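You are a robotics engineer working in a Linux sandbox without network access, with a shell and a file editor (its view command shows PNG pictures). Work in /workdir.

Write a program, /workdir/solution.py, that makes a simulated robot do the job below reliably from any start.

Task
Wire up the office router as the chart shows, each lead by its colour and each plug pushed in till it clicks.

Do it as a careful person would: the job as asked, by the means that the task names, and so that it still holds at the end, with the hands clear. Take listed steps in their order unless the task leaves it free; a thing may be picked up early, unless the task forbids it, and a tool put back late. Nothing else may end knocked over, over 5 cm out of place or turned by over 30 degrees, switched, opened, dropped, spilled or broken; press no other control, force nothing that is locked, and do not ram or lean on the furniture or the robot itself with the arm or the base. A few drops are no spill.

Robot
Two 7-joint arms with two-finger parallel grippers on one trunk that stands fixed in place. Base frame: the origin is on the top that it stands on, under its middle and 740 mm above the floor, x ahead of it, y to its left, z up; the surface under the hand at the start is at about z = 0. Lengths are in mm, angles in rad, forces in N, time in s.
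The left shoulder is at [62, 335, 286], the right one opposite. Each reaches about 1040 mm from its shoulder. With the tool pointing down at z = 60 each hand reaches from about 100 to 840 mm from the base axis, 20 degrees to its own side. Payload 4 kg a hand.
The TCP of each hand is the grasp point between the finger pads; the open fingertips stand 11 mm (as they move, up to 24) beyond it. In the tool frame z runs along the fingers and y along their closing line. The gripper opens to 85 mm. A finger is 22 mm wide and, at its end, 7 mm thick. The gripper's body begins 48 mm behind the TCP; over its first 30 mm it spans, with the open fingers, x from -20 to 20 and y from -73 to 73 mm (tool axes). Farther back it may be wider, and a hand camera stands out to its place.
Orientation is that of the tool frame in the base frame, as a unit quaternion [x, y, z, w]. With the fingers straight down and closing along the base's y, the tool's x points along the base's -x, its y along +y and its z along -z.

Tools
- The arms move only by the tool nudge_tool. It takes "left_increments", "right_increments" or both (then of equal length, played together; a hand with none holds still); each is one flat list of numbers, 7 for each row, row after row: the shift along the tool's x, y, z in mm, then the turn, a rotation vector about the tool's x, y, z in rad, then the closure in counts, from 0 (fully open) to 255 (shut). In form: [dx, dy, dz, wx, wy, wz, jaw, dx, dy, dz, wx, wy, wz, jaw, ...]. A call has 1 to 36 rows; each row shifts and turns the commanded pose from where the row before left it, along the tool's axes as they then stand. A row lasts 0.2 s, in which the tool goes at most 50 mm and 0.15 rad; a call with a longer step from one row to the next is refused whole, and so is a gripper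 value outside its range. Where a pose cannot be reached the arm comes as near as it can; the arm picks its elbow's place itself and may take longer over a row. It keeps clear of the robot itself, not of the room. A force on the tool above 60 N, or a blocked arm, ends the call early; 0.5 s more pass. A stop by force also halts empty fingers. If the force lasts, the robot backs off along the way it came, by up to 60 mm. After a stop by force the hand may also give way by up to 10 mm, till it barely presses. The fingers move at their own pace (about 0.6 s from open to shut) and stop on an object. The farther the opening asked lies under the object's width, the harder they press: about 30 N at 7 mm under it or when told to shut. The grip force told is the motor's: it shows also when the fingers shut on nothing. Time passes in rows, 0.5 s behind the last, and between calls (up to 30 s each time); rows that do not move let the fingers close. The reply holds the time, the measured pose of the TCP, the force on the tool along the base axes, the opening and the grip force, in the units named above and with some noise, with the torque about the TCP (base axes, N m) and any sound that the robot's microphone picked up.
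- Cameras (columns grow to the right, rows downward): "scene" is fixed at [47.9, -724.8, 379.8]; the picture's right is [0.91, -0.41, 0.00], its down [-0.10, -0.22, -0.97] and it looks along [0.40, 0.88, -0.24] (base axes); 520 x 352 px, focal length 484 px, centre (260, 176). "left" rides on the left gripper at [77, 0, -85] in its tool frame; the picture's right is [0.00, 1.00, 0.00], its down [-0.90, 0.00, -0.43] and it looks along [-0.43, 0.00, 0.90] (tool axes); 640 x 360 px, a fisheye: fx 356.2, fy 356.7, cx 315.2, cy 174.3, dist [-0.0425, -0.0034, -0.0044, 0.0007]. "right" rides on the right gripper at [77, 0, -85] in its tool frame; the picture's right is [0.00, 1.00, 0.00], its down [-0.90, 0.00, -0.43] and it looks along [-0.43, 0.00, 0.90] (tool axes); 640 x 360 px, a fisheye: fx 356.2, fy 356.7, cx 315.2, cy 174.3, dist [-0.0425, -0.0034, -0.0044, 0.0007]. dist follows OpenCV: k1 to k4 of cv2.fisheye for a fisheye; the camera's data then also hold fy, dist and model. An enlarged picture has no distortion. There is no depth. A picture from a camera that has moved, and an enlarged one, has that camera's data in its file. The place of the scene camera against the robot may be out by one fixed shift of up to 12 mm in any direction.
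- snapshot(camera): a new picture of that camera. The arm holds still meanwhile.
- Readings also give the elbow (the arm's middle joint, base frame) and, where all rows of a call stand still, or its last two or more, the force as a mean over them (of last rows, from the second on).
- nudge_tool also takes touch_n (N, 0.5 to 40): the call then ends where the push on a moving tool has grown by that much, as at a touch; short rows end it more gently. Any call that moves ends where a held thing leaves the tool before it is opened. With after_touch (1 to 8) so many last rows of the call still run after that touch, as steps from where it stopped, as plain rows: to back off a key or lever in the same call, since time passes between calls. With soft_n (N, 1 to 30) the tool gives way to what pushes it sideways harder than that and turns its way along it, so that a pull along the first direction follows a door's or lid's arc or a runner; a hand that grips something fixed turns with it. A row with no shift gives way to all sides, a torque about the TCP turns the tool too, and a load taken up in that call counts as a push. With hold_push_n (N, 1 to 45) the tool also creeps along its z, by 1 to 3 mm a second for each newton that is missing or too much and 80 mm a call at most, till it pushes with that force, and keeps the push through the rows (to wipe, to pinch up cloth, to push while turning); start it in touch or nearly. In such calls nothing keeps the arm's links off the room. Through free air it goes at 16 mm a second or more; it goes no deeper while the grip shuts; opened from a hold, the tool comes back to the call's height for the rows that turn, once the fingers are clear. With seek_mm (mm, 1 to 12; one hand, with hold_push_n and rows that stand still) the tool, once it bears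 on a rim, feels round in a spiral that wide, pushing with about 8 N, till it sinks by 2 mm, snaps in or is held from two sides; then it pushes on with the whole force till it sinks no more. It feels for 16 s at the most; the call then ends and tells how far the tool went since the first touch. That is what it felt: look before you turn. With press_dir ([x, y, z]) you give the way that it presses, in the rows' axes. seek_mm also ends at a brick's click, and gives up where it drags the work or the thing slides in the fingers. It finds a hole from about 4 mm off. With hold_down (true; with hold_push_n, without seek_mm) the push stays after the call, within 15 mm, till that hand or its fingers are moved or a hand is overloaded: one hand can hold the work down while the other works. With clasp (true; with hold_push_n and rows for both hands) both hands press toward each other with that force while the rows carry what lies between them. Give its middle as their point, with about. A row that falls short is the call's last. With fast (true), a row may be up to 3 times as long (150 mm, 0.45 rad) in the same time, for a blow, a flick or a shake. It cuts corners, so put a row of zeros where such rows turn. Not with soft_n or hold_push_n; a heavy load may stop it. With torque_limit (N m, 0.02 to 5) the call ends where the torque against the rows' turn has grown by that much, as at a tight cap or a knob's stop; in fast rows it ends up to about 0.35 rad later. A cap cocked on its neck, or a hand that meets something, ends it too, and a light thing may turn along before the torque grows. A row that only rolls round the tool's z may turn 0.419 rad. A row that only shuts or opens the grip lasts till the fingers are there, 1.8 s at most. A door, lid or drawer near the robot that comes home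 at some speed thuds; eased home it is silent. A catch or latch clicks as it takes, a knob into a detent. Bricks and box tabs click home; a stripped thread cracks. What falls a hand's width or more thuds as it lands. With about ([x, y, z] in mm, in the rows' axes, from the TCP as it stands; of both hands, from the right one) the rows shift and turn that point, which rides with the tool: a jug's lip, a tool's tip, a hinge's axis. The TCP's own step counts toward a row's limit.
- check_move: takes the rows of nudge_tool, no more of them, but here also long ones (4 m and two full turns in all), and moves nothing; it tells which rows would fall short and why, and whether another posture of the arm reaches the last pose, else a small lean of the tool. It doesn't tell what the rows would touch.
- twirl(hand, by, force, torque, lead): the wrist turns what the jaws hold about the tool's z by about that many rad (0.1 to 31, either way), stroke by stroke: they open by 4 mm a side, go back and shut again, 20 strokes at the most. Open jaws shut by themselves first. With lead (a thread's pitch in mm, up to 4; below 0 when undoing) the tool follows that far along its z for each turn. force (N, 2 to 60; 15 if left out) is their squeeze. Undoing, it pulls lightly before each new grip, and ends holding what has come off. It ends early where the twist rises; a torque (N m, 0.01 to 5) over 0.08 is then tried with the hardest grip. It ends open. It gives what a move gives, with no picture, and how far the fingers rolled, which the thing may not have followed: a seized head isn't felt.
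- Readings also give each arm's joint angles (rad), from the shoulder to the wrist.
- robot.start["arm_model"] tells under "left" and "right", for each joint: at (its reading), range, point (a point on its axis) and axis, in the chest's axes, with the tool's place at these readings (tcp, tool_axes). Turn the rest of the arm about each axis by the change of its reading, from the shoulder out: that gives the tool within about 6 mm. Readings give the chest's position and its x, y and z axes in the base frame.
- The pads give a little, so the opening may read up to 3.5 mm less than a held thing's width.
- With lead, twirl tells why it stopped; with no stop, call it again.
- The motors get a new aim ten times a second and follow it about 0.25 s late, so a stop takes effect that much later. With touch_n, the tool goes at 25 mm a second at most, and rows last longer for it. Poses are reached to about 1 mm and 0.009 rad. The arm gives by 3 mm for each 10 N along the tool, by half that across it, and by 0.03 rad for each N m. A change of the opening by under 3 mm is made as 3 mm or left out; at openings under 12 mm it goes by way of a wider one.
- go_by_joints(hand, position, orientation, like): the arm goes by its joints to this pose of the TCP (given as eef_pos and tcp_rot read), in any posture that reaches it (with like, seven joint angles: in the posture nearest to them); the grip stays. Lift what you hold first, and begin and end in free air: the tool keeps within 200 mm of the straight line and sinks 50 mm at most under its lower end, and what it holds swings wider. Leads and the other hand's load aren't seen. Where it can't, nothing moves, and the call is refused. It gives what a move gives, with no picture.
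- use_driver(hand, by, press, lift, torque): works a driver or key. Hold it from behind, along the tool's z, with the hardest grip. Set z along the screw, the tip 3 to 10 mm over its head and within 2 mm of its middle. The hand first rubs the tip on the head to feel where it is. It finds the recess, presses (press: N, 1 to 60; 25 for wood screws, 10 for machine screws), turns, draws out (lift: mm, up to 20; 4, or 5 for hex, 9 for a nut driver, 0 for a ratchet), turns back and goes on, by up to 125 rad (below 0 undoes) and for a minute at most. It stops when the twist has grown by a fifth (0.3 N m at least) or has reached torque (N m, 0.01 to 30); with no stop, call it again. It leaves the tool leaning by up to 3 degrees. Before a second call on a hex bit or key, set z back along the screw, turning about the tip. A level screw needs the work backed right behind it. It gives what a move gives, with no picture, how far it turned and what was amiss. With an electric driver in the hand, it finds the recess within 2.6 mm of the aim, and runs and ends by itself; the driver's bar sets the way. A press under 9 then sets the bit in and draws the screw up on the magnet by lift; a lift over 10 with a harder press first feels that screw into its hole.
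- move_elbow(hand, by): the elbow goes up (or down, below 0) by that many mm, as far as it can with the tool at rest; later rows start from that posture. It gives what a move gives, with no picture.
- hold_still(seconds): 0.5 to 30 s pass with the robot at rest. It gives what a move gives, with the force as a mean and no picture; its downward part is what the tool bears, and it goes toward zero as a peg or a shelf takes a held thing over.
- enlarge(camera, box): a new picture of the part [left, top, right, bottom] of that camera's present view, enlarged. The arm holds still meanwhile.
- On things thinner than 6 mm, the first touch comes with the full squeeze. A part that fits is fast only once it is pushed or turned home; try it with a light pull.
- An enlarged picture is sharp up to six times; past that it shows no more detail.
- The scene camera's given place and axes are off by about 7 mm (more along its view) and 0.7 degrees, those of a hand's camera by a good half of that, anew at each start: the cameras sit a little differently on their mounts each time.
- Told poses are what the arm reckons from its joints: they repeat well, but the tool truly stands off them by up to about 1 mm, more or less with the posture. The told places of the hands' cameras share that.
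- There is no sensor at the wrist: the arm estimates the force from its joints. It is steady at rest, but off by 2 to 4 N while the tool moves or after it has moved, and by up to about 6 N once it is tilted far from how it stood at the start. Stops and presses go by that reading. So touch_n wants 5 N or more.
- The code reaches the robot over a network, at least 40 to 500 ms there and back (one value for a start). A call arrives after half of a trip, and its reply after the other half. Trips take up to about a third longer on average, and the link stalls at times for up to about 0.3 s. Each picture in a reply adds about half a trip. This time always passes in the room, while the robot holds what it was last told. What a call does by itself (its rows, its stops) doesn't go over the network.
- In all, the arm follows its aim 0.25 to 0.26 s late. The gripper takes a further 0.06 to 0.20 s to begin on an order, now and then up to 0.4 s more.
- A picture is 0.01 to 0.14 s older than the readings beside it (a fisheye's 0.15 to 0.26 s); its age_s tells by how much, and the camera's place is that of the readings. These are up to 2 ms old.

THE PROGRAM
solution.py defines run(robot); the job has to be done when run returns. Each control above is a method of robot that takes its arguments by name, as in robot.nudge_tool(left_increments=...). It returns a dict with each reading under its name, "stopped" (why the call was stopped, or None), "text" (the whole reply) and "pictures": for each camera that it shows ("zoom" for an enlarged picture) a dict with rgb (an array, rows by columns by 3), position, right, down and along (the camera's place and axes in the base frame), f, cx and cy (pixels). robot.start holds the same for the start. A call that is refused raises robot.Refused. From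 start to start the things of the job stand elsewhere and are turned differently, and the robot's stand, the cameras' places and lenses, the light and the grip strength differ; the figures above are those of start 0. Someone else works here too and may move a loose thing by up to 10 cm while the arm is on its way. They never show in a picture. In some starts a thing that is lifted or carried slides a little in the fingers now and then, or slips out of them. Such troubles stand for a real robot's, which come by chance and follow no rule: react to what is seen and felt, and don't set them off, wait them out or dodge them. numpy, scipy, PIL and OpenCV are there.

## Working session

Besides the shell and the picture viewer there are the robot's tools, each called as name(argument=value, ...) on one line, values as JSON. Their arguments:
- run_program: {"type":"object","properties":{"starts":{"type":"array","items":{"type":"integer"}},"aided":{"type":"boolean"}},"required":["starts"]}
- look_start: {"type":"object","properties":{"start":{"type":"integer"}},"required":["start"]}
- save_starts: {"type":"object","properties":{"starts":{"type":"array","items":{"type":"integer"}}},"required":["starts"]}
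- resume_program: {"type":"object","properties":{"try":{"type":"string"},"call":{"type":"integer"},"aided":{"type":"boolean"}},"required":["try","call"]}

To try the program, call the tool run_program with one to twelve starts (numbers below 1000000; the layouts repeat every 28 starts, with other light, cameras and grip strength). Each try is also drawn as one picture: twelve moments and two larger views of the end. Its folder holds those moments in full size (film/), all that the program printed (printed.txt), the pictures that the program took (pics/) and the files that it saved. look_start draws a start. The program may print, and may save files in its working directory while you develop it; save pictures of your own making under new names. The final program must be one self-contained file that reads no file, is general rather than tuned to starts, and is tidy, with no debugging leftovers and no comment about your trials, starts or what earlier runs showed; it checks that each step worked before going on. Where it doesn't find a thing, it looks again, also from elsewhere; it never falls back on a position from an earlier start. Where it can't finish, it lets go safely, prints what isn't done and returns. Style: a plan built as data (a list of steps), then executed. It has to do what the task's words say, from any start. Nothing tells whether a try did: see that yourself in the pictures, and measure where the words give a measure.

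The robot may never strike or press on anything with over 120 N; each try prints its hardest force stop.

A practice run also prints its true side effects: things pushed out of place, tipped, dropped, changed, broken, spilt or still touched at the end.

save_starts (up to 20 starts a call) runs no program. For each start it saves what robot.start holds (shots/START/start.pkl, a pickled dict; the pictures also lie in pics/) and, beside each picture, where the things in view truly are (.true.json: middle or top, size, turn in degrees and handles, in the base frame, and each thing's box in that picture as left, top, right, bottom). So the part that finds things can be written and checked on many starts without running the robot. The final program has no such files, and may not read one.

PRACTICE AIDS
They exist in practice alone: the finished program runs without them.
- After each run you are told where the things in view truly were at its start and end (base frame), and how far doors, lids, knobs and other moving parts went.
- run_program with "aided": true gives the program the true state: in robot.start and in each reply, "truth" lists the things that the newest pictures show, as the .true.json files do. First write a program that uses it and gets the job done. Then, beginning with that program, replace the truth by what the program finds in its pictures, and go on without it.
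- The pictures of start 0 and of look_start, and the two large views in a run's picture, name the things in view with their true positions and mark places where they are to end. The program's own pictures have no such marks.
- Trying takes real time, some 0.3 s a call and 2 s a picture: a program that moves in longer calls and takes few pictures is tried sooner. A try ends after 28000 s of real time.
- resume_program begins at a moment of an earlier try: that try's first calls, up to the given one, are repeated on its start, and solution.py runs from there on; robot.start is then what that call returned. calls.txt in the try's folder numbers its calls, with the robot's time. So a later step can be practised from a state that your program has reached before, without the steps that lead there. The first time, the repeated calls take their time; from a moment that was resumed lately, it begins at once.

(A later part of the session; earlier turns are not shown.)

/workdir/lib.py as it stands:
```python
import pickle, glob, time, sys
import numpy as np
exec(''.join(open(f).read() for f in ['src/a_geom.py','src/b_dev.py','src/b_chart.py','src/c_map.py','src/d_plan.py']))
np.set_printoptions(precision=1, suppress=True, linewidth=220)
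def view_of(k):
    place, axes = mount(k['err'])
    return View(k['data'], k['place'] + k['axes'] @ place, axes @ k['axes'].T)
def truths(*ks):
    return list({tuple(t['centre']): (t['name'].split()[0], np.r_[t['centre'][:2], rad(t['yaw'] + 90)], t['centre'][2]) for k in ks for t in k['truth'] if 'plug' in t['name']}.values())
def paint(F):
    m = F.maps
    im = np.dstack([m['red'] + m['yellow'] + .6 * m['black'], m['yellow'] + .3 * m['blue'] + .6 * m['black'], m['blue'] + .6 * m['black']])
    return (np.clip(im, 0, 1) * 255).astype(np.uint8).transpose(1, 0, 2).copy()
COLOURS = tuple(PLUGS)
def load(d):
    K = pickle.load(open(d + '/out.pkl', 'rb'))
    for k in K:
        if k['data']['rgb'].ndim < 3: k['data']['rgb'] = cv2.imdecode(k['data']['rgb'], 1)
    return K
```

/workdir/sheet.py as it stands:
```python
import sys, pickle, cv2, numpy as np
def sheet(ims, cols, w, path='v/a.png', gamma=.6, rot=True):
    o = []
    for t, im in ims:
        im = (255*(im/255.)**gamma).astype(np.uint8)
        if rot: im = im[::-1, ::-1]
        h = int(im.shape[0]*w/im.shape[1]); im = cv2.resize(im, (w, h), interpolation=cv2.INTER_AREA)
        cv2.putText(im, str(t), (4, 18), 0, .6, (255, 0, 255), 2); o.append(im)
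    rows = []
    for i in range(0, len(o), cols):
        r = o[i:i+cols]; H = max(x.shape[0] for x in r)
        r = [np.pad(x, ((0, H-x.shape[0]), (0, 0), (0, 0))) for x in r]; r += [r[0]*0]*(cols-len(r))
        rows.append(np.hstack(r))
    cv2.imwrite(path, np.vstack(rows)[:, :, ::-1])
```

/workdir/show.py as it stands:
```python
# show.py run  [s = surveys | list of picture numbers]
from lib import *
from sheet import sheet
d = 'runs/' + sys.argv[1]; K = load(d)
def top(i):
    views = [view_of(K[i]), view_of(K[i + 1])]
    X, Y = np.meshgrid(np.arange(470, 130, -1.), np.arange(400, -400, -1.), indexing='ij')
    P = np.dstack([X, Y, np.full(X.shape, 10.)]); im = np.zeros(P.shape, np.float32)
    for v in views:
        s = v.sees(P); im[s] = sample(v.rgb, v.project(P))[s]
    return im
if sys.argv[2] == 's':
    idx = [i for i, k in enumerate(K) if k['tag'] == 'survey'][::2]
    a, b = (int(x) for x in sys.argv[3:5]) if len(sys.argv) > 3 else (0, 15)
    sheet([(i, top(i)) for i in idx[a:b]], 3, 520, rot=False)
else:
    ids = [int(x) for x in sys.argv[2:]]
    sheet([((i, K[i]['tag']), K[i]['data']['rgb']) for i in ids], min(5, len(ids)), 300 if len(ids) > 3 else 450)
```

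run_program(starts=[320,316,322,317,318,319,323,329,308,309], aided=true)

```text
start 320: the program ran to its end; ended at 1602 s after 843 calls; force stops 0; side effects: none; picture: runs/027_start320/film.png
truly, at the start (base frame, mm): black lead middle [247.0, 8.0, 5.0]; black plug middle [326.0, 108.0, 7.0], turned -63.0 degrees; black plug middle [375.0, 10.0, 7.0], turned -64.0 degrees; yellow lead middle [218.0, 271.0, 3.0]; yellow plug middle [346.0, 252.0, 7.0], turned -124.0 degrees; yellow plug middle [285.0, 160.0, 7.0], turned -124.0 degrees; blue lead middle [187.0, -100.0, 4.0]; blue plug middle [312.0, -76.0, 7.0], turned -108.0 degrees; blue plug middle [287.0, -185.0, 7.0], turned -104.0 degrees; red lead middle [228.0, -82.0, 3.0]; red plug middle [347.0, -34.0, 7.0], turned -99.0 degrees; red plug middle [342.0, -146.0, 7.0], turned -93.0 degrees; chart middle [660.0, 18.0, 170.0], turned -86.0 degrees
truly, at the end (base frame, mm): black lead middle [325.0, 145.0, 20.0]; black plug middle [431.0, 243.0, 36.0], turned -90.0 degrees; black plug middle [431.0, 88.0, 36.0], turned -90.0 degrees; yellow lead middle [320.0, 124.0, 17.0]; yellow plug middle [433.0, 197.0, 36.0], turned -90.0 degrees; yellow plug middle [433.0, 45.0, 36.0], turned -90.0 degrees; blue lead middle [329.0, -110.0, 19.0]; blue plug middle [433.0, -5.0, 36.0], turned -90.0 degrees; blue plug middle [433.0, -170.0, 36.0], turned -90.0 degrees; red lead middle [332.0, -165.0, 16.0]; red plug middle [433.0, -48.0, 36.0], turned -90.0 degrees; red plug middle [433.0, -290.0, 36.0], turned -90.0 degrees; volume knob middle [395.0, -556.0, 8.0], turned 0.0 degrees; divide keycap middle [338.0, -556.0, 6.0], turned -81.0 degrees; four keycap middle [416.0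, -608.0, 6.0], turned -89.0 degrees; times keycap middle [364.0, -608.0, 6.0], turned -100.0 degrees
Setback: the fingers met something on their way down.
Setback: the fingers met something on their way down.
Setback: the fingers met something on their way down.
Setback: the fingers met something on their way down.
Setback: the fingers met something on their way down.
Setback: the fingers met something on their way down.
Setback: the fingers met something on their way down.
Setback: the blue plug did not go into its socket.
Setback: the left hand did not get where it was sent.
Setback: the fingers met something on their way down.
Setback: the fingers met something on their way down.
Setback: the black plug slid in the fingers.

start 316: the program ran to its end; ended at 685 s after 451 calls; force stops 0; side effects: none; picture: runs/027_start316/film.png
truly, at the start (base frame, mm): black lead middle [268.0, -72.0, 4.0]; black plug middle [383.0, -15.0, 7.0], turned -93.0 degrees; black plug middle [385.0, -125.0, 7.0], turned -89.0 degrees; yellow lead middle [281.0, 242.0, 3.0]; yellow plug middle [403.0, 284.0, 7.0], turned -96.0 degrees; yellow plug middle [391.0, 175.0, 7.0], turned -96.0 degrees; blue lead middle [197.0, -142.0, 3.0]; blue plug middle [309.0, -78.0, 7.0], turned -86.0 degrees; blue plug middle [319.0, -188.0, 7.0], turned -86.0 degrees; red lead middle [269.0, -108.0, 5.0]; red plug middle [385.0, -50.0, 7.0], turned -88.0 degrees; red plug middle [387.0, -160.0, 7.0], turned -88.0 degrees; chart middle [659.0, 86.0, 170.0], turned -90.0 degrees
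truly, at the end (base frame, mm): black lead middle [319.0, 167.0, 18.0]; black plug middle [431.0, 243.0, 36.0], turned -90.0 degrees; black plug middle [431.0, 88.0, 36.0], turned -90.0 degrees; yellow lead middle [319.0, 123.0, 17.0]; yellow plug middle [433.0, 197.0, 36.0], turned -90.0 degrees; yellow plug middle [433.0, 45.0, 36.0], turned -90.0 degrees; blue lead middle [321.0, -85.0, 17.0]; blue plug middle [433.0, -5.0, 36.0], turned -90.0 degrees; blue plug middle [433.0, -170.0, 36.0], turned -90.0 degrees; red lead middle [330.0, -170.0, 20.0]; red plug middle [433.0, -48.0, 36.0], turned -90.0 degrees; red plug middle [433.0, -290.0, 36.0], turned -90.0 degrees; volume knob middle [395.0, -556.0, 8.0], turned 0.0 degrees; divide keycap middle [338.0, -556.0, 6.0], turned -81.0 degrees; four keycap middle [416.0, -608.0, 6.0], turned -89.0 degrees; times keycap middle [364.0, -608.0, 6.0], turned -100.0 degrees

start 322: the program ran to its end; ended at 645 s after 461 calls; force stops 0; side effects: none; picture: runs/027_start322/film.png
truly, at the start (base frame, mm): black lead middle [301.0, 5.0, 3.0]; black plug middle [419.0, 54.0, 7.0], turned -93.0 degrees; black plug middle [414.0, -56.0, 7.0], turned -93.0 degrees; yellow lead middle [166.0, 165.0, 3.0]; yellow plug middle [293.0, 192.0, 7.0], turned -103.0 degrees; yellow plug middle [268.0, 84.0, 7.0], turned -103.0 degrees; blue lead middle [256.0, -77.0, 5.0]; blue plug middle [382.0, -104.0, 7.0], turned -127.0 degrees; blue plug middle [316.0, -193.0, 7.0], turned -126.0 degrees; red lead middle [193.0, -9.0, 5.0]; red plug middle [316.0, 31.0, 7.0], turned -97.0 degrees; red plug middle [303.0, -78.0, 7.0], turned -98.0 degrees; chart middle [673.0, 3.0, 170.0], turned -88.0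 degrees; volume knob middle [395.0, -556.0, 8.0], turned 0.0 degrees
truly, at the end (base frame, mm): black lead middle [319.0, 163.0, 18.0]; black plug middle [431.0, 243.0, 36.0], turned -90.0 degrees; black plug middle [431.0, 88.0, 36.0], turned -90.0 degrees; yellow lead middle [320.0, 127.0, 17.0]; yellow plug middle [433.0, 197.0, 36.0], turned -90.0 degrees; yellow plug middle [433.0, 45.0, 36.0], turned -90.0 degrees; blue lead middle [321.0, -87.0, 17.0]; blue plug middle [433.0, -5.0, 36.0], turned -90.0 degrees; blue plug middle [433.0, -170.0, 36.0], turned -90.0 degrees; red lead middle [330.0, -168.0, 20.0]; red plug middle [433.0, -48.0, 36.0], turned -90.0 degrees; red plug middle [433.0, -290.0, 36.0], turned -90.0 degrees; volume knob middle [395.0, -556.0, 8.0], turned 0.0 degrees; divide keycap middle [338.0, -556.0, 6.0], turned -81.0 degrees; four keycap middle [416.0, -608.0, 6.0], turned -89.0 degrees; times keycap middle [364.0, -608.0, 6.0], turned -100.0 degrees

start 317: the program ran to its end; ended at 764 s after 474 calls; force stops 0; side effects: none; picture: runs/027_start317/film.png
truly, at the start (base frame, mm): black lead middle [300.0, 77.0, 4.0]; black plug middle [415.0, 133.0, 7.0], turned -89.0 degrees; black plug middle [417.0, 23.0, 7.0], turned -89.0 degrees; yellow lead middle [275.0, 283.0, 3.0]; yellow plug middle [405.0, 289.0, 7.0], turned -112.0 degrees; yellow plug middle [363.0, 187.0, 7.0], turned -112.0 degrees; blue lead middle [205.0, -261.0, 3.0]; blue plug middle [309.0, -183.0, 7.0], turned -78.0 degrees; blue plug middle [332.0, -290.0, 7.0], turned -78.0 degrees; red lead middle [234.0, -10.0, 3.0]; red plug middle [350.0, 49.0, 7.0], turned -88.0 degrees; red plug middle [353.0, -61.0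, 7.0], turned -88.0 degrees; chart middle [677.0, 110.0, 170.0], turned -90.0 degrees; volume knob middle [395.0, -556.0, 8.0], turned 0.0 degrees
truly, at the end (base frame, mm): black lead middle [321.0, 152.0, 17.0]; black plug middle [431.0, 243.0, 36.0], turned -90.0 degrees; black plug middle [431.0, 88.0, 36.0], turned -90.0 degrees; yellow lead middle [320.0, 130.0, 19.0]; yellow plug middle [433.0, 197.0, 36.0], turned -90.0 degrees; yellow plug middle [433.0, 45.0, 36.0], turned -90.0 degrees; blue lead middle [321.0, -90.0, 17.0]; blue plug middle [433.0, -5.0, 36.0], turned -90.0 degrees; blue plug middle [433.0, -170.0, 36.0], turned -90.0 degrees; red lead middle [330.0, -168.0, 20.0]; red plug middle [433.0, -48.0, 36.0], turned -90.0 degrees; red plug middle [433.0, -290.0, 36.0], turned -90.0 degrees; volume knob middle [395.0, -556.0, 8.0], turned 0.0 degrees; divide keycap middle [338.0, -556.0, 6.0], turned -81.0 degrees; four keycap middle [416.0, -608.0, 6.0], turned -89.0 degrees; times keycap middle [364.0, -608.0, 6.0], turned -100.0 degrees

start 318: the program ran to its end; ended at 687 s after 455 calls; force stops 0; side effects: none; picture: runs/027_start318/film.png
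truly, at the start (base frame, mm): black lead middle [272.0, 125.0, 3.0]; black plug middle [390.0, 172.0, 7.0], turned -93.0 degrees; black plug middle [384.0, 67.0, 7.0], turned -95.0 degrees; yellow lead middle [183.0, 42.0, 3.0]; yellow plug middle [261.0, 146.0, 7.0], turned -62.0 degrees; yellow plug middle [313.0, 44.0, 7.0], turned -65.0 degrees; blue lead middle [267.0, -130.0, 5.0]; blue plug middle [398.0, -93.0, 7.0], turned -96.0 degrees; blue plug middle [367.0, -206.0, 7.0], turned -100.0 degrees; red lead middle [239.0, -131.0, 3.0]; red plug middle [332.0, -43.0, 7.0], turned -71.0 degrees; red plug middle [370.0, -144.0, 7.0], turned -78.0 degrees; chart middle [651.0, 83.0, 170.0], turned -87.0 degrees
truly, at the end (base frame, mm): black lead middle [319.0, 167.0, 17.0]; black plug middle [431.0, 243.0, 36.0], turned -90.0 degrees; black plug middle [431.0, 88.0, 35.0], turned -90.0 degrees; yellow lead middle [319.0, 122.0, 18.0]; yellow plug middle [433.0, 197.0, 36.0], turned -90.0 degrees; yellow plug middle [433.0, 45.0, 36.0], turned -90.0 degrees; blue lead middle [320.0, -89.0, 17.0]; blue plug middle [433.0, -5.0, 36.0], turned -90.0 degrees; blue plug middle [433.0, -170.0, 36.0], turned -90.0 degrees; red lead middle [330.0, -169.0, 17.0]; red plug middle [433.0, -48.0, 36.0], turned -90.0 degrees; red plug middle [433.0, -290.0, 36.0], turned -90.0 degrees; volume knob middle [395.0, -556.0, 8.0], turned 0.0 degrees; divide keycap middle [338.0, -556.0, 6.0], turned -81.0 degrees; four keycap middle [416.0, -608.0, 6.0], turned -89.0 degrees; times keycap middle [364.0, -608.0, 6.0], turned -100.0 degrees
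Setback: the black plug slid in the fingers.

start 319: the program ran to its end; ended at 724 s after 497 calls; force stops 0; side effects: none; picture: runs/027_start319/film.png
truly, at the start (base frame, mm): black lead middle [277.0, 145.0, 3.0]; black plug middle [402.0, 172.0, 7.0], turned -103.0 degrees; black plug middle [377.0, 65.0, 7.0], turned -103.0 degrees; yellow lead middle [165.0, 172.0, 3.0]; yellow plug middle [294.0, 180.0, 7.0], turned -111.0 degrees; yellow plug middle [253.0, 78.0, 7.0], turned -112.0 degrees; blue lead middle [179.0, -144.0, 3.0]; blue plug middle [289.0, -75.0, 7.0], turned -84.0 degrees; blue plug middle [302.0, -185.0, 7.0], turned -83.0 degrees; red lead middle [263.0, -33.0, 3.0]; red plug middle [378.0, 27.0, 7.0], turned -87.0 degrees; red plug middle [383.0, -82.0, 7.0], turned -87.0 degrees; chart middle [651.0, 64.0, 170.0], turned -90.0 degrees
truly, at the end (base frame, mm): black lead middle [319.0, 163.0, 18.0]; black plug middle [431.0, 243.0, 36.0], turned -90.0 degrees; black plug middle [431.0, 88.0, 35.0], turned -90.0 degrees; yellow lead middle [320.0, 127.0, 17.0]; yellow plug middle [433.0, 197.0, 36.0], turned -90.0 degrees; yellow plug middle [433.0, 45.0, 36.0], turned -90.0 degrees; blue lead middle [324.0, -109.0, 18.0]; blue plug middle [433.0, -5.0, 36.0], turned -90.0 degrees; blue plug middle [433.0, -170.0, 36.0], turned -90.0 degrees; red lead middle [333.0, -154.0, 22.0]; red plug middle [433.0, -48.0, 36.0], turned -90.0 degrees; red plug middle [433.0, -290.0, 36.0], turned -90.0 degrees; volume knob middle [395.0, -556.0, 8.0], turned 0.0 degrees; divide keycap middle [338.0, -556.0, 6.0], turned -81.0 degrees; four keycap middle [416.0, -608.0, 6.0], turned -89.0 degrees; times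 keycap middle [364.0, -608.0, 6.0], turned -100.0 degrees

start 323: the program ran to its end; ended at 694 s after 481 calls; force stops 0; side effects: none; picture: runs/027_start323/film.png
truly, at the start (base frame, mm): black lead middle [221.0, 13.0, 3.0]; black plug middle [298.0, 103.0, 7.0], turned -78.0 degrees; black plug middle [359.0, 3.0, 7.0], turned -69.0 degrees; yellow lead middle [290.0, 146.0, 3.0]; yellow plug middle [419.0, 159.0, 7.0], turned -109.0 degrees; yellow plug middle [383.0, 55.0, 7.0], turned -109.0 degrees; blue lead middle [226.0, -182.0, 3.0]; blue plug middle [342.0, -125.0, 7.0], turned -89.0 degrees; blue plug middle [344.0, -235.0, 7.0], turned -89.0 degrees; red lead middle [174.0, 0.0, 4.0]; red plug middle [284.0, 65.0, 7.0], turned -88.0 degrees; red plug middle [298.0, -45.0, 7.0], turned -81.0 degrees; chart middle [661.0, 122.0, 170.0], turned -87.0 degrees
truly, at the end (base frame, mm): black lead middle [319.0, 167.0, 18.0]; black plug middle [431.0, 243.0, 36.0], turned -90.0 degrees; black plug middle [431.0, 88.0, 36.0], turned -90.0 degrees; yellow lead middle [319.0, 117.0, 18.0]; yellow plug middle [433.0, 197.0, 36.0], turned -90.0 degrees; yellow plug middle [433.0, 45.0, 36.0], turned -90.0 degrees; blue lead middle [324.0, -107.0, 18.0]; blue plug middle [433.0, -5.0, 36.0], turned -90.0 degrees; blue plug middle [433.0, -170.0, 36.0], turned -90.0 degrees; red lead middle [336.0, -150.0, 20.0]; red plug middle [433.0, -48.0, 36.0], turned -90.0 degrees; red plug middle [433.0, -290.0, 36.0], turned -90.0 degrees; volume knob middle [395.0, -556.0, 8.0], turned 0.0 degrees; divide keycap middle [338.0, -556.0, 6.0], turned -81.0 degrees; four keycap middle [416.0, -608.0, 6.0], turned -89.0 degrees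; times keycap middle [364.0, -608.0, 6.0], turned -100.0 degrees
Setback: the fingers hold a cord with the blue plug.

start 329: the program ran to its end; ended at 728 s after 430 calls; force stops 0; side effects: none; picture: runs/027_start329/film.png
truly, at the start (base frame, mm): black lead middle [263.0, 60.0, 4.0]; black plug middle [377.0, 110.0, 7.0], turned -92.0 degrees; black plug middle [381.0, 1.0, 7.0], turned -93.0 degrees; yellow lead middle [158.0, 32.0, 4.0]; yellow plug middle [247.0, 135.0, 7.0], turned -59.0 degrees; yellow plug middle [284.0, 24.0, 7.0], turned -68.0 degrees; blue lead middle [269.0, -192.0, 3.0]; blue plug middle [369.0, -110.0, 7.0], turned -76.0 degrees; blue plug middle [397.0, -216.0, 7.0], turned -76.0 degrees; red lead middle [256.0, 22.0, 3.0]; red plug middle [386.0, 48.0, 7.0], turned -104.0 degrees; red plug middle [354.0, -58.0, 7.0], turned -100.0 degrees; chart middle [656.0, 113.0, 170.0], turned -90.0 degrees; volume knob middle [395.0, -556.0, 8.0], turned 0.0 degrees
truly, at the end (base frame, mm): black lead middle [319.0, 166.0, 17.0]; black plug middle [431.0, 243.0, 36.0], turned -90.0 degrees; black plug middle [431.0, 88.0, 36.0], turned -90.0 degrees; yellow lead middle [319.0, 122.0, 18.0]; yellow plug middle [433.0, 197.0, 36.0], turned -90.0 degrees; yellow plug middle [433.0, 45.0, 36.0], turned -90.0 degrees; blue lead middle [325.0, -110.0, 18.0]; blue plug middle [433.0, -5.0, 36.0], turned -90.0 degrees; blue plug middle [433.0, -170.0, 36.0], turned -90.0 degrees; red lead middle [333.0, -155.0, 22.0]; red plug middle [433.0, -48.0, 36.0], turned -90.0 degrees; red plug middle [433.0, -290.0, 36.0], turned -90.0 degrees; volume knob middle [395.0, -556.0, 8.0], turned 0.0 degrees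; divide keycap middle [338.0, -556.0, 6.0], turned -81.0 degrees; four keycap middle [416.0, -608.0, 6.0], turned -89.0 degrees; times keycap middle [364.0, -608.0, 6.0], turned -100.0 degrees

start 308: the program ran to its end; ended at 798 s after 484 calls; force stops 0; side effects: none; picture: runs/027_start308/film.png
truly, at the start (base frame, mm): black lead middle [265.0, 150.0, 3.0]; black plug middle [392.0, 164.0, 7.0], turned -110.0 degrees; black plug middle [356.0, 61.0, 7.0], turned -110.0 degrees; yellow lead middle [220.0, 257.0, 4.0]; yellow plug middle [337.0, 315.0, 7.0], turned -87.0 degrees; yellow plug middle [339.0, 204.0, 7.0], turned -90.0 degrees; blue lead middle [256.0, -74.0, 3.0]; blue plug middle [389.0, -48.0, 7.0], turned -97.0 degrees; blue plug middle [354.0, -145.0, 7.0], turned -103.0 degrees; red lead middle [283.0, -37.0, 4.0]; red plug middle [405.0, 2.0, 7.0], turned -96.0 degrees; red plug middle [393.0, -107.0, 7.0], turned -98.0 degrees; chart middle [659.0, 102.0, 170.0], turned -85.0 degrees
truly, at the end (base frame, mm): black lead middle [320.0, 215.0, 18.0]; black plug middle [431.0, 293.0, 36.0], turned -90.0 degrees; black plug middle [431.0, 138.0, 36.0], turned -90.0 degrees; yellow lead middle [319.0, 172.0, 18.0]; yellow plug middle [433.0, 247.0, 36.0], turned -90.0 degrees; yellow plug middle [433.0, 95.0, 36.0], turned -90.0 degrees; blue lead middle [320.0, -35.0, 16.0]; blue plug middle [433.0, 45.0, 36.0], turned -90.0 degrees; blue plug middle [433.0, -120.0, 36.0], turned -90.0 degrees; red lead middle [330.0, -120.0, 19.0]; red plug middle [433.0, 2.0, 36.0], turned -90.0 degrees; red plug middle [433.0, -240.0, 36.0], turned -90.0 degrees; volume knob middle [395.0, -506.0, 8.0], turned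 0.0 degrees; four keycap middle [416.0, -558.0, 6.0], turned -89.0 degrees; times keycap middle [364.0, -558.0, 6.0], turned -100.0 degrees; divide keycap middle [338.0, -506.0, 6.0], turned -81.0 degrees
Setback: the black plug slid in the fingers.
Setback: the black plug slid in the fingers.

start 309: the program ran to its end; ended at 690 s after 480 calls; force stops 0; side effects: none; picture: runs/027_start309/film.png
truly, at the start (base frame, mm): black lead middle [259.0, 7.0, 3.0]; black plug middle [329.0, 114.0, 7.0], turned -59.0 degrees; black plug middle [386.0, 19.0, 7.0], turned -59.0 degrees; yellow lead middle [286.0, 271.0, 3.0]; yellow plug middle [414.0, 294.0, 7.0], turned -105.0 degrees; yellow plug middle [386.0, 188.0, 7.0], turned -105.0 degrees; blue lead middle [158.0, -173.0, 3.0]; blue plug middle [284.0, -142.0, 7.0], turned -102.0 degrees; blue plug middle [262.0, -250.0, 7.0], turned -102.0 degrees; red lead middle [277.0, -90.0, 5.0]; red plug middle [398.0, -40.0, 7.0], turned -96.0 degrees; red plug middle [386.0, -150.0, 7.0], turned -96.0 degrees; chart middle [670.0, 155.0, 170.0], turned -91.0 degrees; volume knob middle [395.0, -556.0, 8.0], turned 0.0 degrees
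truly, at the end (base frame, mm): black lead middle [321.0, 151.0, 17.0]; black plug middle [431.0, 243.0, 36.0], turned -90.0 degrees; black plug middle [431.0, 88.0, 36.0], turned -90.0 degrees; yellow lead middle [320.0, 126.0, 19.0]; yellow plug middle [433.0, 197.0, 36.0], turned -90.0 degrees; yellow plug middle [433.0, 45.0, 36.0], turned -90.0 degrees; blue lead middle [320.0, -88.0, 17.0]; blue plug middle [433.0, -5.0, 36.0], turned -90.0 degrees; blue plug middle [433.0, -170.0, 36.0], turned -90.0 degrees; red lead middle [332.0, -173.0, 17.0]; red plug middle [433.0, -48.0, 36.0], turned -90.0 degrees; red plug middle [433.0, -290.0, 36.0], turned -90.0 degrees; volume knob middle [395.0, -556.0, 8.0], turned 0.0 degrees; divide keycap middle [338.0, -556.0, 6.0], turned -81.0 degrees; four keycap middle [416.0, -608.0, 6.0], turned -89.0 degrees; times keycap middle [364.0, -608.0, 6.0], turned -100.0 degrees
```

```bash
cd /workdir && cp -r src old/src_027 && python3 brief.py '027_*' | cut -c1-200; python3 show.py 027_start320 s 0 24
```

```text
== runs/027_start308
13 carries 8 presses
pick_up [(black0 [396.2 164.3 -15.7]->[431.3 292.1] SEAT 0.03), (left t13 r0 o22)] #128 i(0.27,0.00) i(-7.73,0.00) !! the black plug slid in the fingers
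pick_up [(black0 [387.9 293.3 21.2]->[431.3 292.1] SEAT 0.00), (left t13 r0 o22)] #150 i(0.93,0.00) i(-7.40,0.00) !! the black plug slid in the fingers
== runs/027_start309
12 carries 8 presses
pick_up [(blue0 [382.9 -44.8 5.3]->[434.3 -4.4] SEAT 0.00), (left t0 r0 o22)] #234 i(0.43,0.00) i(0.43,0.00) t rock snap
pick_up [(yellow1 [384.7 188.5 -14.2]->[434.1 45.6] SEAT 0.03), (left t0 r0 o22)] #299 i(-0.23,0.00) i(-0.23,0.00) t rock snap
== runs/027_start316
11 carries 8 presses
== runs/027_start317
12 carries 8 presses
== runs/027_start318
10 carries 10 presses
pick_up [(black0 [390.9 171. -3.9]->[432.4 242. ] SEAT 0.00), (right t0 r0 o22)] #38 i(-0.73,0.00) i(-7.73,0.00) !! the black plug slid in the fingers t
== runs/027_start319
14 carries 8 presses
== runs/027_start320
26 carries 8 presses
pick_up [(red0 [360.2 -11.7 -37.3]->[381.4 111.4] stage 1.65), (right t0 r0 o22)] #108 t !! the fingers met something on their way down
tug [(red0 [216.5 25. 29. ]->[150.9 -11.3] stage 1.65), (right t0 r0 o30)] #118
pick_up [(red0 [302.1 -9.9 -33.5]->[381.3 31.4] stage 1.67), (right t0 r0 o22)] #133 t !! the fingers met something on their way down
tug [(red0 [189.8 17.2 17.2]->[146.8 3.9] stage 1.67), (right t0 r0 o40)] #143
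pick_up [(red0 [262.8 -11.1 -42.6]->[381.4 111.4] stage 1.66), (right t0 r0 o22)] #188 t !! the fingers met something on their way down
pick_up [(black1 [287.8 1.7 -7.9]->[380.5 167.4] stage 0.02), (right t0 r0 o22)] #198 t !! the fingers met something on their way down
tug [(black1 [204.4 61. -78.7]->[131.8 143.6] stage 1.66), (right t0 r0 o22)] #208 t
pick_up [(black1 [237.2 62.3 -34.2]->[430.4 87.3] SEAT 1.73), (right t0 r0 o22)] #223 t !! the fingers met something on their way down
pick_up [(black1 [289.8 68.7 10.4]->[380.5 167.4] stage 3.33), (right t0 r0 o22)] #299 t !! the fingers met something on their way down
pick_up #341 [(black1 [329. 59.2 53. ]->[380.5 167.4] stage 3.36), (left t0 r0 o22)] t !! the fingers met something on their way down
pick_up [(blue0 [252.3 86.5 61.8]->[431.2 -5.7] SEAT 0.45), (left t0 r0 o22)] #354 i(None,0.00) i(None,0.00) t i(None,0.00) t i(None,0.00) t i(None,0.00) t i(None,0.00) t i(None,0.00) t i(None,0.00) t
pick_up [(blue0 [386.4 -2.5 -7.3]->[381.4 134.4] stage 0.22), (left t0 r0 o22)] #460 i(0.43,0.00) STOP[stopped in row 3 (left hand): the held thing left the tool; the commanded pose is now the ] !! th
pick_up [(red0 [367.2 33.7 28.6]->[431.2 -48.7] SEAT 4.95), (left t0 r0 o22)] #583 t !! the fingers met something on their way down
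tug [(red0 [291.3 -69.7 76.8]->[ 216. -149.8] stage 4.95), (left t0 r0 o22)] #593
pick_up #613 [(black1 [ 329.5 -19.8 -164.6]->[430.4 87.3] SEAT 3.30), (right t0 r0 o22)] t !! the fingers met something on their way down
tug [(black1 [258.9 11.2 -71. ]->[175.9 83.4] stage 3.38), (right t0 r0 o30)] #626 t
pick_up #671 [(black1 [139.6 152.4 144.8]->[430.4 87.3] SEAT 0.00), (left t13 r0 o22)] i(2.60,0.00) i(-1.07,0.00) !! the black plug slid in the fingers t
== runs/027_start322
12 carries 8 presses
== runs/027_start323
12 carries 8 presses
pick_up #298 [(blue1 [ 344.8 -236.7 -21.1]->[ 432. -170.3] SEAT 1.65), (left t13 r0 o22)] i(None,0.24) !! the fingers hold a cord with the blue plug
tug [(blue1 [ 265.9 -192.6 -36.6]->[ 177.6 -127.1] stage 1.65), (left t0 r0 o22)] #317
== runs/027_start329
11 carries 8 presses
```

View /workdir/v/a.png

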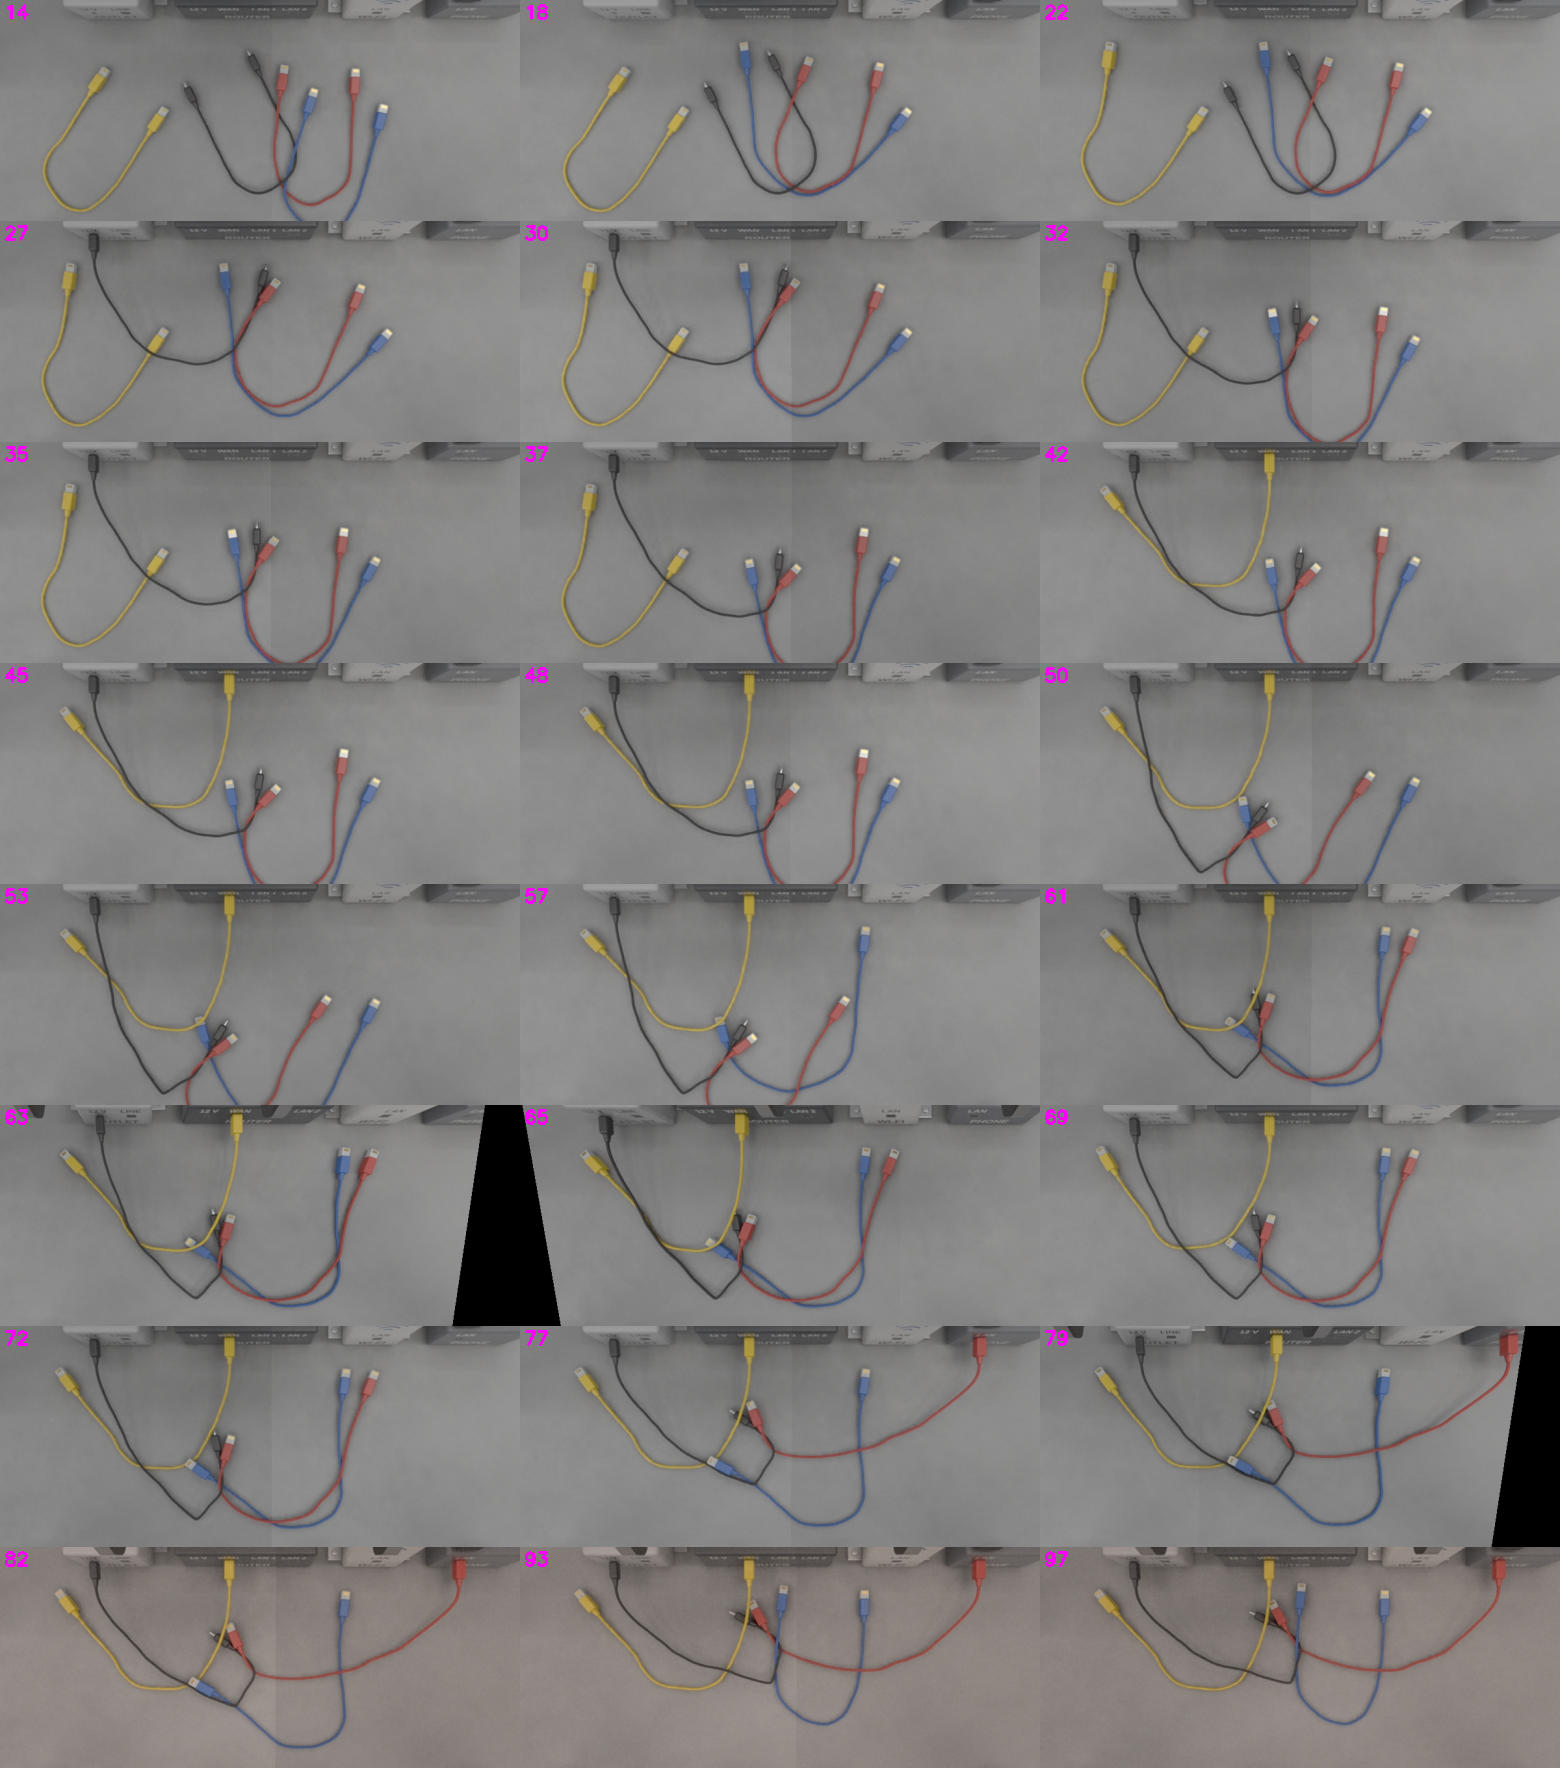

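```bash
cd /workdir && grep -n -B3 "=plug_in_fingers \[-7" runs/027_start308/log.txt runs/027_start318/log.txt | cut -c1-200; cat lib.py sheet.py
```

```text
runs/027_start308/log.txt-225-    >inspect [Grasp(left t13 r0 o22), black, -0.51, 0.27]
runs/027_start308/log.txt-226-      pic 35 T: bla(387,293,35,0,90)
runs/027_start308/log.txt-227-      >plug_in_fingers 
runs/027_start308/log.txt:228:      =plug_in_fingers [-7.73, 0.00]
--
runs/027_start308/log.txt-267-    >inspect [Grasp(left t13 r0 o22), black, 0.69, 0.93]
runs/027_start308/log.txt-268-      pic 40 T: bla(386,293,37,0,90)
runs/027_start308/log.txt-269-      >plug_in_fingers 
runs/027_start308/log.txt:270:      =plug_in_fingers [-7.40, 0.00]
--
runs/027_start318/log.txt-77-    >inspect [Grasp(right t0 r0 o22), black, -0.70, -0.73]
runs/027_start318/log.txt-78-      pic 18 T: bla(388,243,25,0,113)
runs/027_start318/log.txt-79-      >plug_in_fingers 
runs/027_start318/log.txt:80:      =plug_in_fingers [-7.73, 0.00]
import pickle, glob, time, sys
import numpy as np
exec(''.join(open(f).read() for f in ['src/a_geom.py','src/b_dev.py','src/b_chart.py','src/c_map.py','src/d_plan.py']))
np.set_printoptions(precision=1, suppress=True, linewidth=220)
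def view_of(k):
    place, axes = mount(k['err'])
    return View(k['data'], k['place'] + k['axes'] @ place, axes @ k['axes'].T)
def truths(*ks):
    return list({tuple(t['centre']): (t['name'].split()[0], np.r_[t['centre'][:2], rad(t['yaw'] + 90)], t['centre'][2]) for k in ks for t in k['truth'] if 'plug' in t['name']}.values())
def paint(F):
    m = F.maps
    im = np.dstack([m['red'] + m['yellow'] + .6 * m['black'], m['yellow'] + .3 * m['blue'] + .6 * m['black'], m['blue'] + .6 * m['black']])
    return (np.clip(im, 0, 1) * 255).astype(np.uint8).transpose(1, 0, 2).copy()
COLOURS = tuple(PLUGS)
def load(d):
    K = pickle.load(open(d + '/out.pkl', 'rb'))
    for k in K:
        if k['data']['rgb'].ndim < 3: k['data']['rgb'] = cv2.imdecode(k['data']['rgb'], 1)
    return K
import sys, pickle, cv2, numpy as np
def sheet(ims, cols, w, path='v/a.png', gamma=.6, rot=True):
    o = []
    for t, im in ims:
        im = (255*(im/255.)**gamma).astype(np.uint8)
        if rot: im = im[::-1, ::-1]
        h = int(im.shape[0]*w/im.shape[1]); im = cv2.resize(im, (w, h), interpolation=cv2.INTER_AREA)
        cv2.putText(im, str(t), (4, 18), 0, .6, (255, 0, 255), 2); o.append(im)
    rows = []
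    for i in range(0, len(o), cols):
        r = o[i:i+cols]; H = max(x.shape[0] for x in r)
        r = [np.pad(x, ((0, H-x.shape[0]), (0, 0), (0, 0))) for x in r]; r += [r[0]*0]*(cols-len(r))
        rows.append(np.hstack(r))
    cv2.imwrite(path, np.vstack(rows)[:, :, ::-1])
```

```bash
cd /workdir && python3 - <<'E'
from lib import *
from sheet import sheet
A = load('runs/027_start308'); B = load('runs/027_start318')
ims = [('308:%d' % i, A[i]['data']['rgb']) for i in (34, 35, 39, 40, 44, 45)] + [('318:%d' % i, B[i]['data']['rgb']) for i in (17, 18)]
sheet(ims, 4, 380)
for i in (34, 35, 39, 40, 44, 45): print(i, A[i]['tag'], A[i]['place'], [(t['centre'], t['tilt']) for t in A[i]['truth'] if t['name']=='black plug'])
E
sed -n 66,92p runs/027_start318/log.txt | cut -c1-170
```

```text
34 inspect [388.6 167.3  27.6] [([397.0, 165.0, 7.0], 90), ([383.0, 17.0, 7.0], 90)]
35 inspect [377.8 292.3  56.5] [([387.0, 293.0, 35.0], 90), ([380.0, 21.0, 7.0], 90)]
39 inspect [381.5 290.8  28.2] [([389.0, 294.0, 7.0], 90), ([380.0, 22.0, 7.0], 90)]
40 inspect [376.9 292.4  57.9] [([386.0, 293.0, 37.0], 90), ([380.0, 22.0, 7.0], 90)]
44 inspect [380.3 291.2  27.8] [([388.0, 294.0, 7.0], 90), ([380.0, 22.0, 7.0], 90)]
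45 inspect [377.2 292.9  56.9] [([386.0, 293.0, 36.0], 90), ([380.0, 22.0, 7.0], 90)]
    pic 17 T: bla(390,172,7,-3,90)
    >plug_in_fingers 
    =plug_in_fingers [-0.73, 0.00]
  =inspect -0.73
=pick_up [Move(black0 [390.5 171.7  -3.4]->[432.4 242.6] SEAT 0.00), Grasp(right t0 r0 o22), -0.70, -0.73]
>deliver 
  #46 89s r [386.6 171.8  38.7] F [ 1.7  1.2 -2.7] g 12.7    J [ 0.7  1.  -0.5  1.2  0.5  1.   1.8]
  #47 90s r [385.7 172.2  79.6] F [ 1.4  0.8 -2.2] g 13.2    J [ 0.7  1.  -0.6  1.2  0.5  1.1  1.8]
  #48 94s r [383.6 242.3  78.8] F [ 0.5  0.  -2. ] g 12.7    J [ 0.9  1.1 -0.5  0.9  0.5  1.3  1.8]
  >insert [Move(black0 [390.5 171.7  -3.4]->[432.4 242.6] SEAT 0.00), Grasp(right t0 r0 o22), -0.70, -0.73]
    #49 95s r [384.3 243.2  55. ] F [0.5 0.2 0.1] g 12.7    J [ 0.9  1.1 -0.5  0.9  0.5  1.2  1.8]
    >inspect [Grasp(right t0 r0 o22), black, -0.70, -0.73]
      pic 18 T: bla(388,243,25,0,113)
      >plug_in_fingers 
      =plug_in_fingers [-7.73, 0.00]
    =inspect -7.73
    !! the black plug slid in the fingers
  !! the black plug slid in the fingers
>let_go [right]
  #51 96s r [382.2 242.7  55. ] F [ 2.2  0.3 -1. ] g 12.7    J [ 0.9  1.1 -0.5  0.9  0.5  1.2  1.8]
  #52 99s r [383.6 242.7  37.6] F [ 1.   0.9 -1.6] g 13.2  stopped in row 6 (right hand): the force on the tool changed by as much as was asked; the commanded pose now l 
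  #53 100s r [382.4 242.6  38.5] F [ 1.4  0.7 -1.8] g 30.0    J [ 0.9  1.1 -0.5  0.9  0.5  1.2  1.8]
  #54 101s r [382.1 242.4  73.5] F [ 1.4  2.3 -1.5] g 30.0    J [ 0.9  1.1 -0.5  0.9  0.5  1.3  1.8]
  #55 103s r [381.6 242.7 150.8] F [ 0.6  1.9 -2. ] g 60.1    J [ 0.9  1.  -0.6  0.8  0.5  1.4  1.9]
>survey []
  #56 104s r [368.4 120.4 281.2] F [ 1.2  0.5 -1.5] g 85.3    J [ 0.7  0.7 -0.6  1.1  0.4  1.5  1.9]
  #57 107s r [357.2  -0.2 410. ] F [ 1.5  1.7 -1.3] g 85.3    J [ 0.4  0.6 -0.7  0.9  0.1  1.9  2.1]
```

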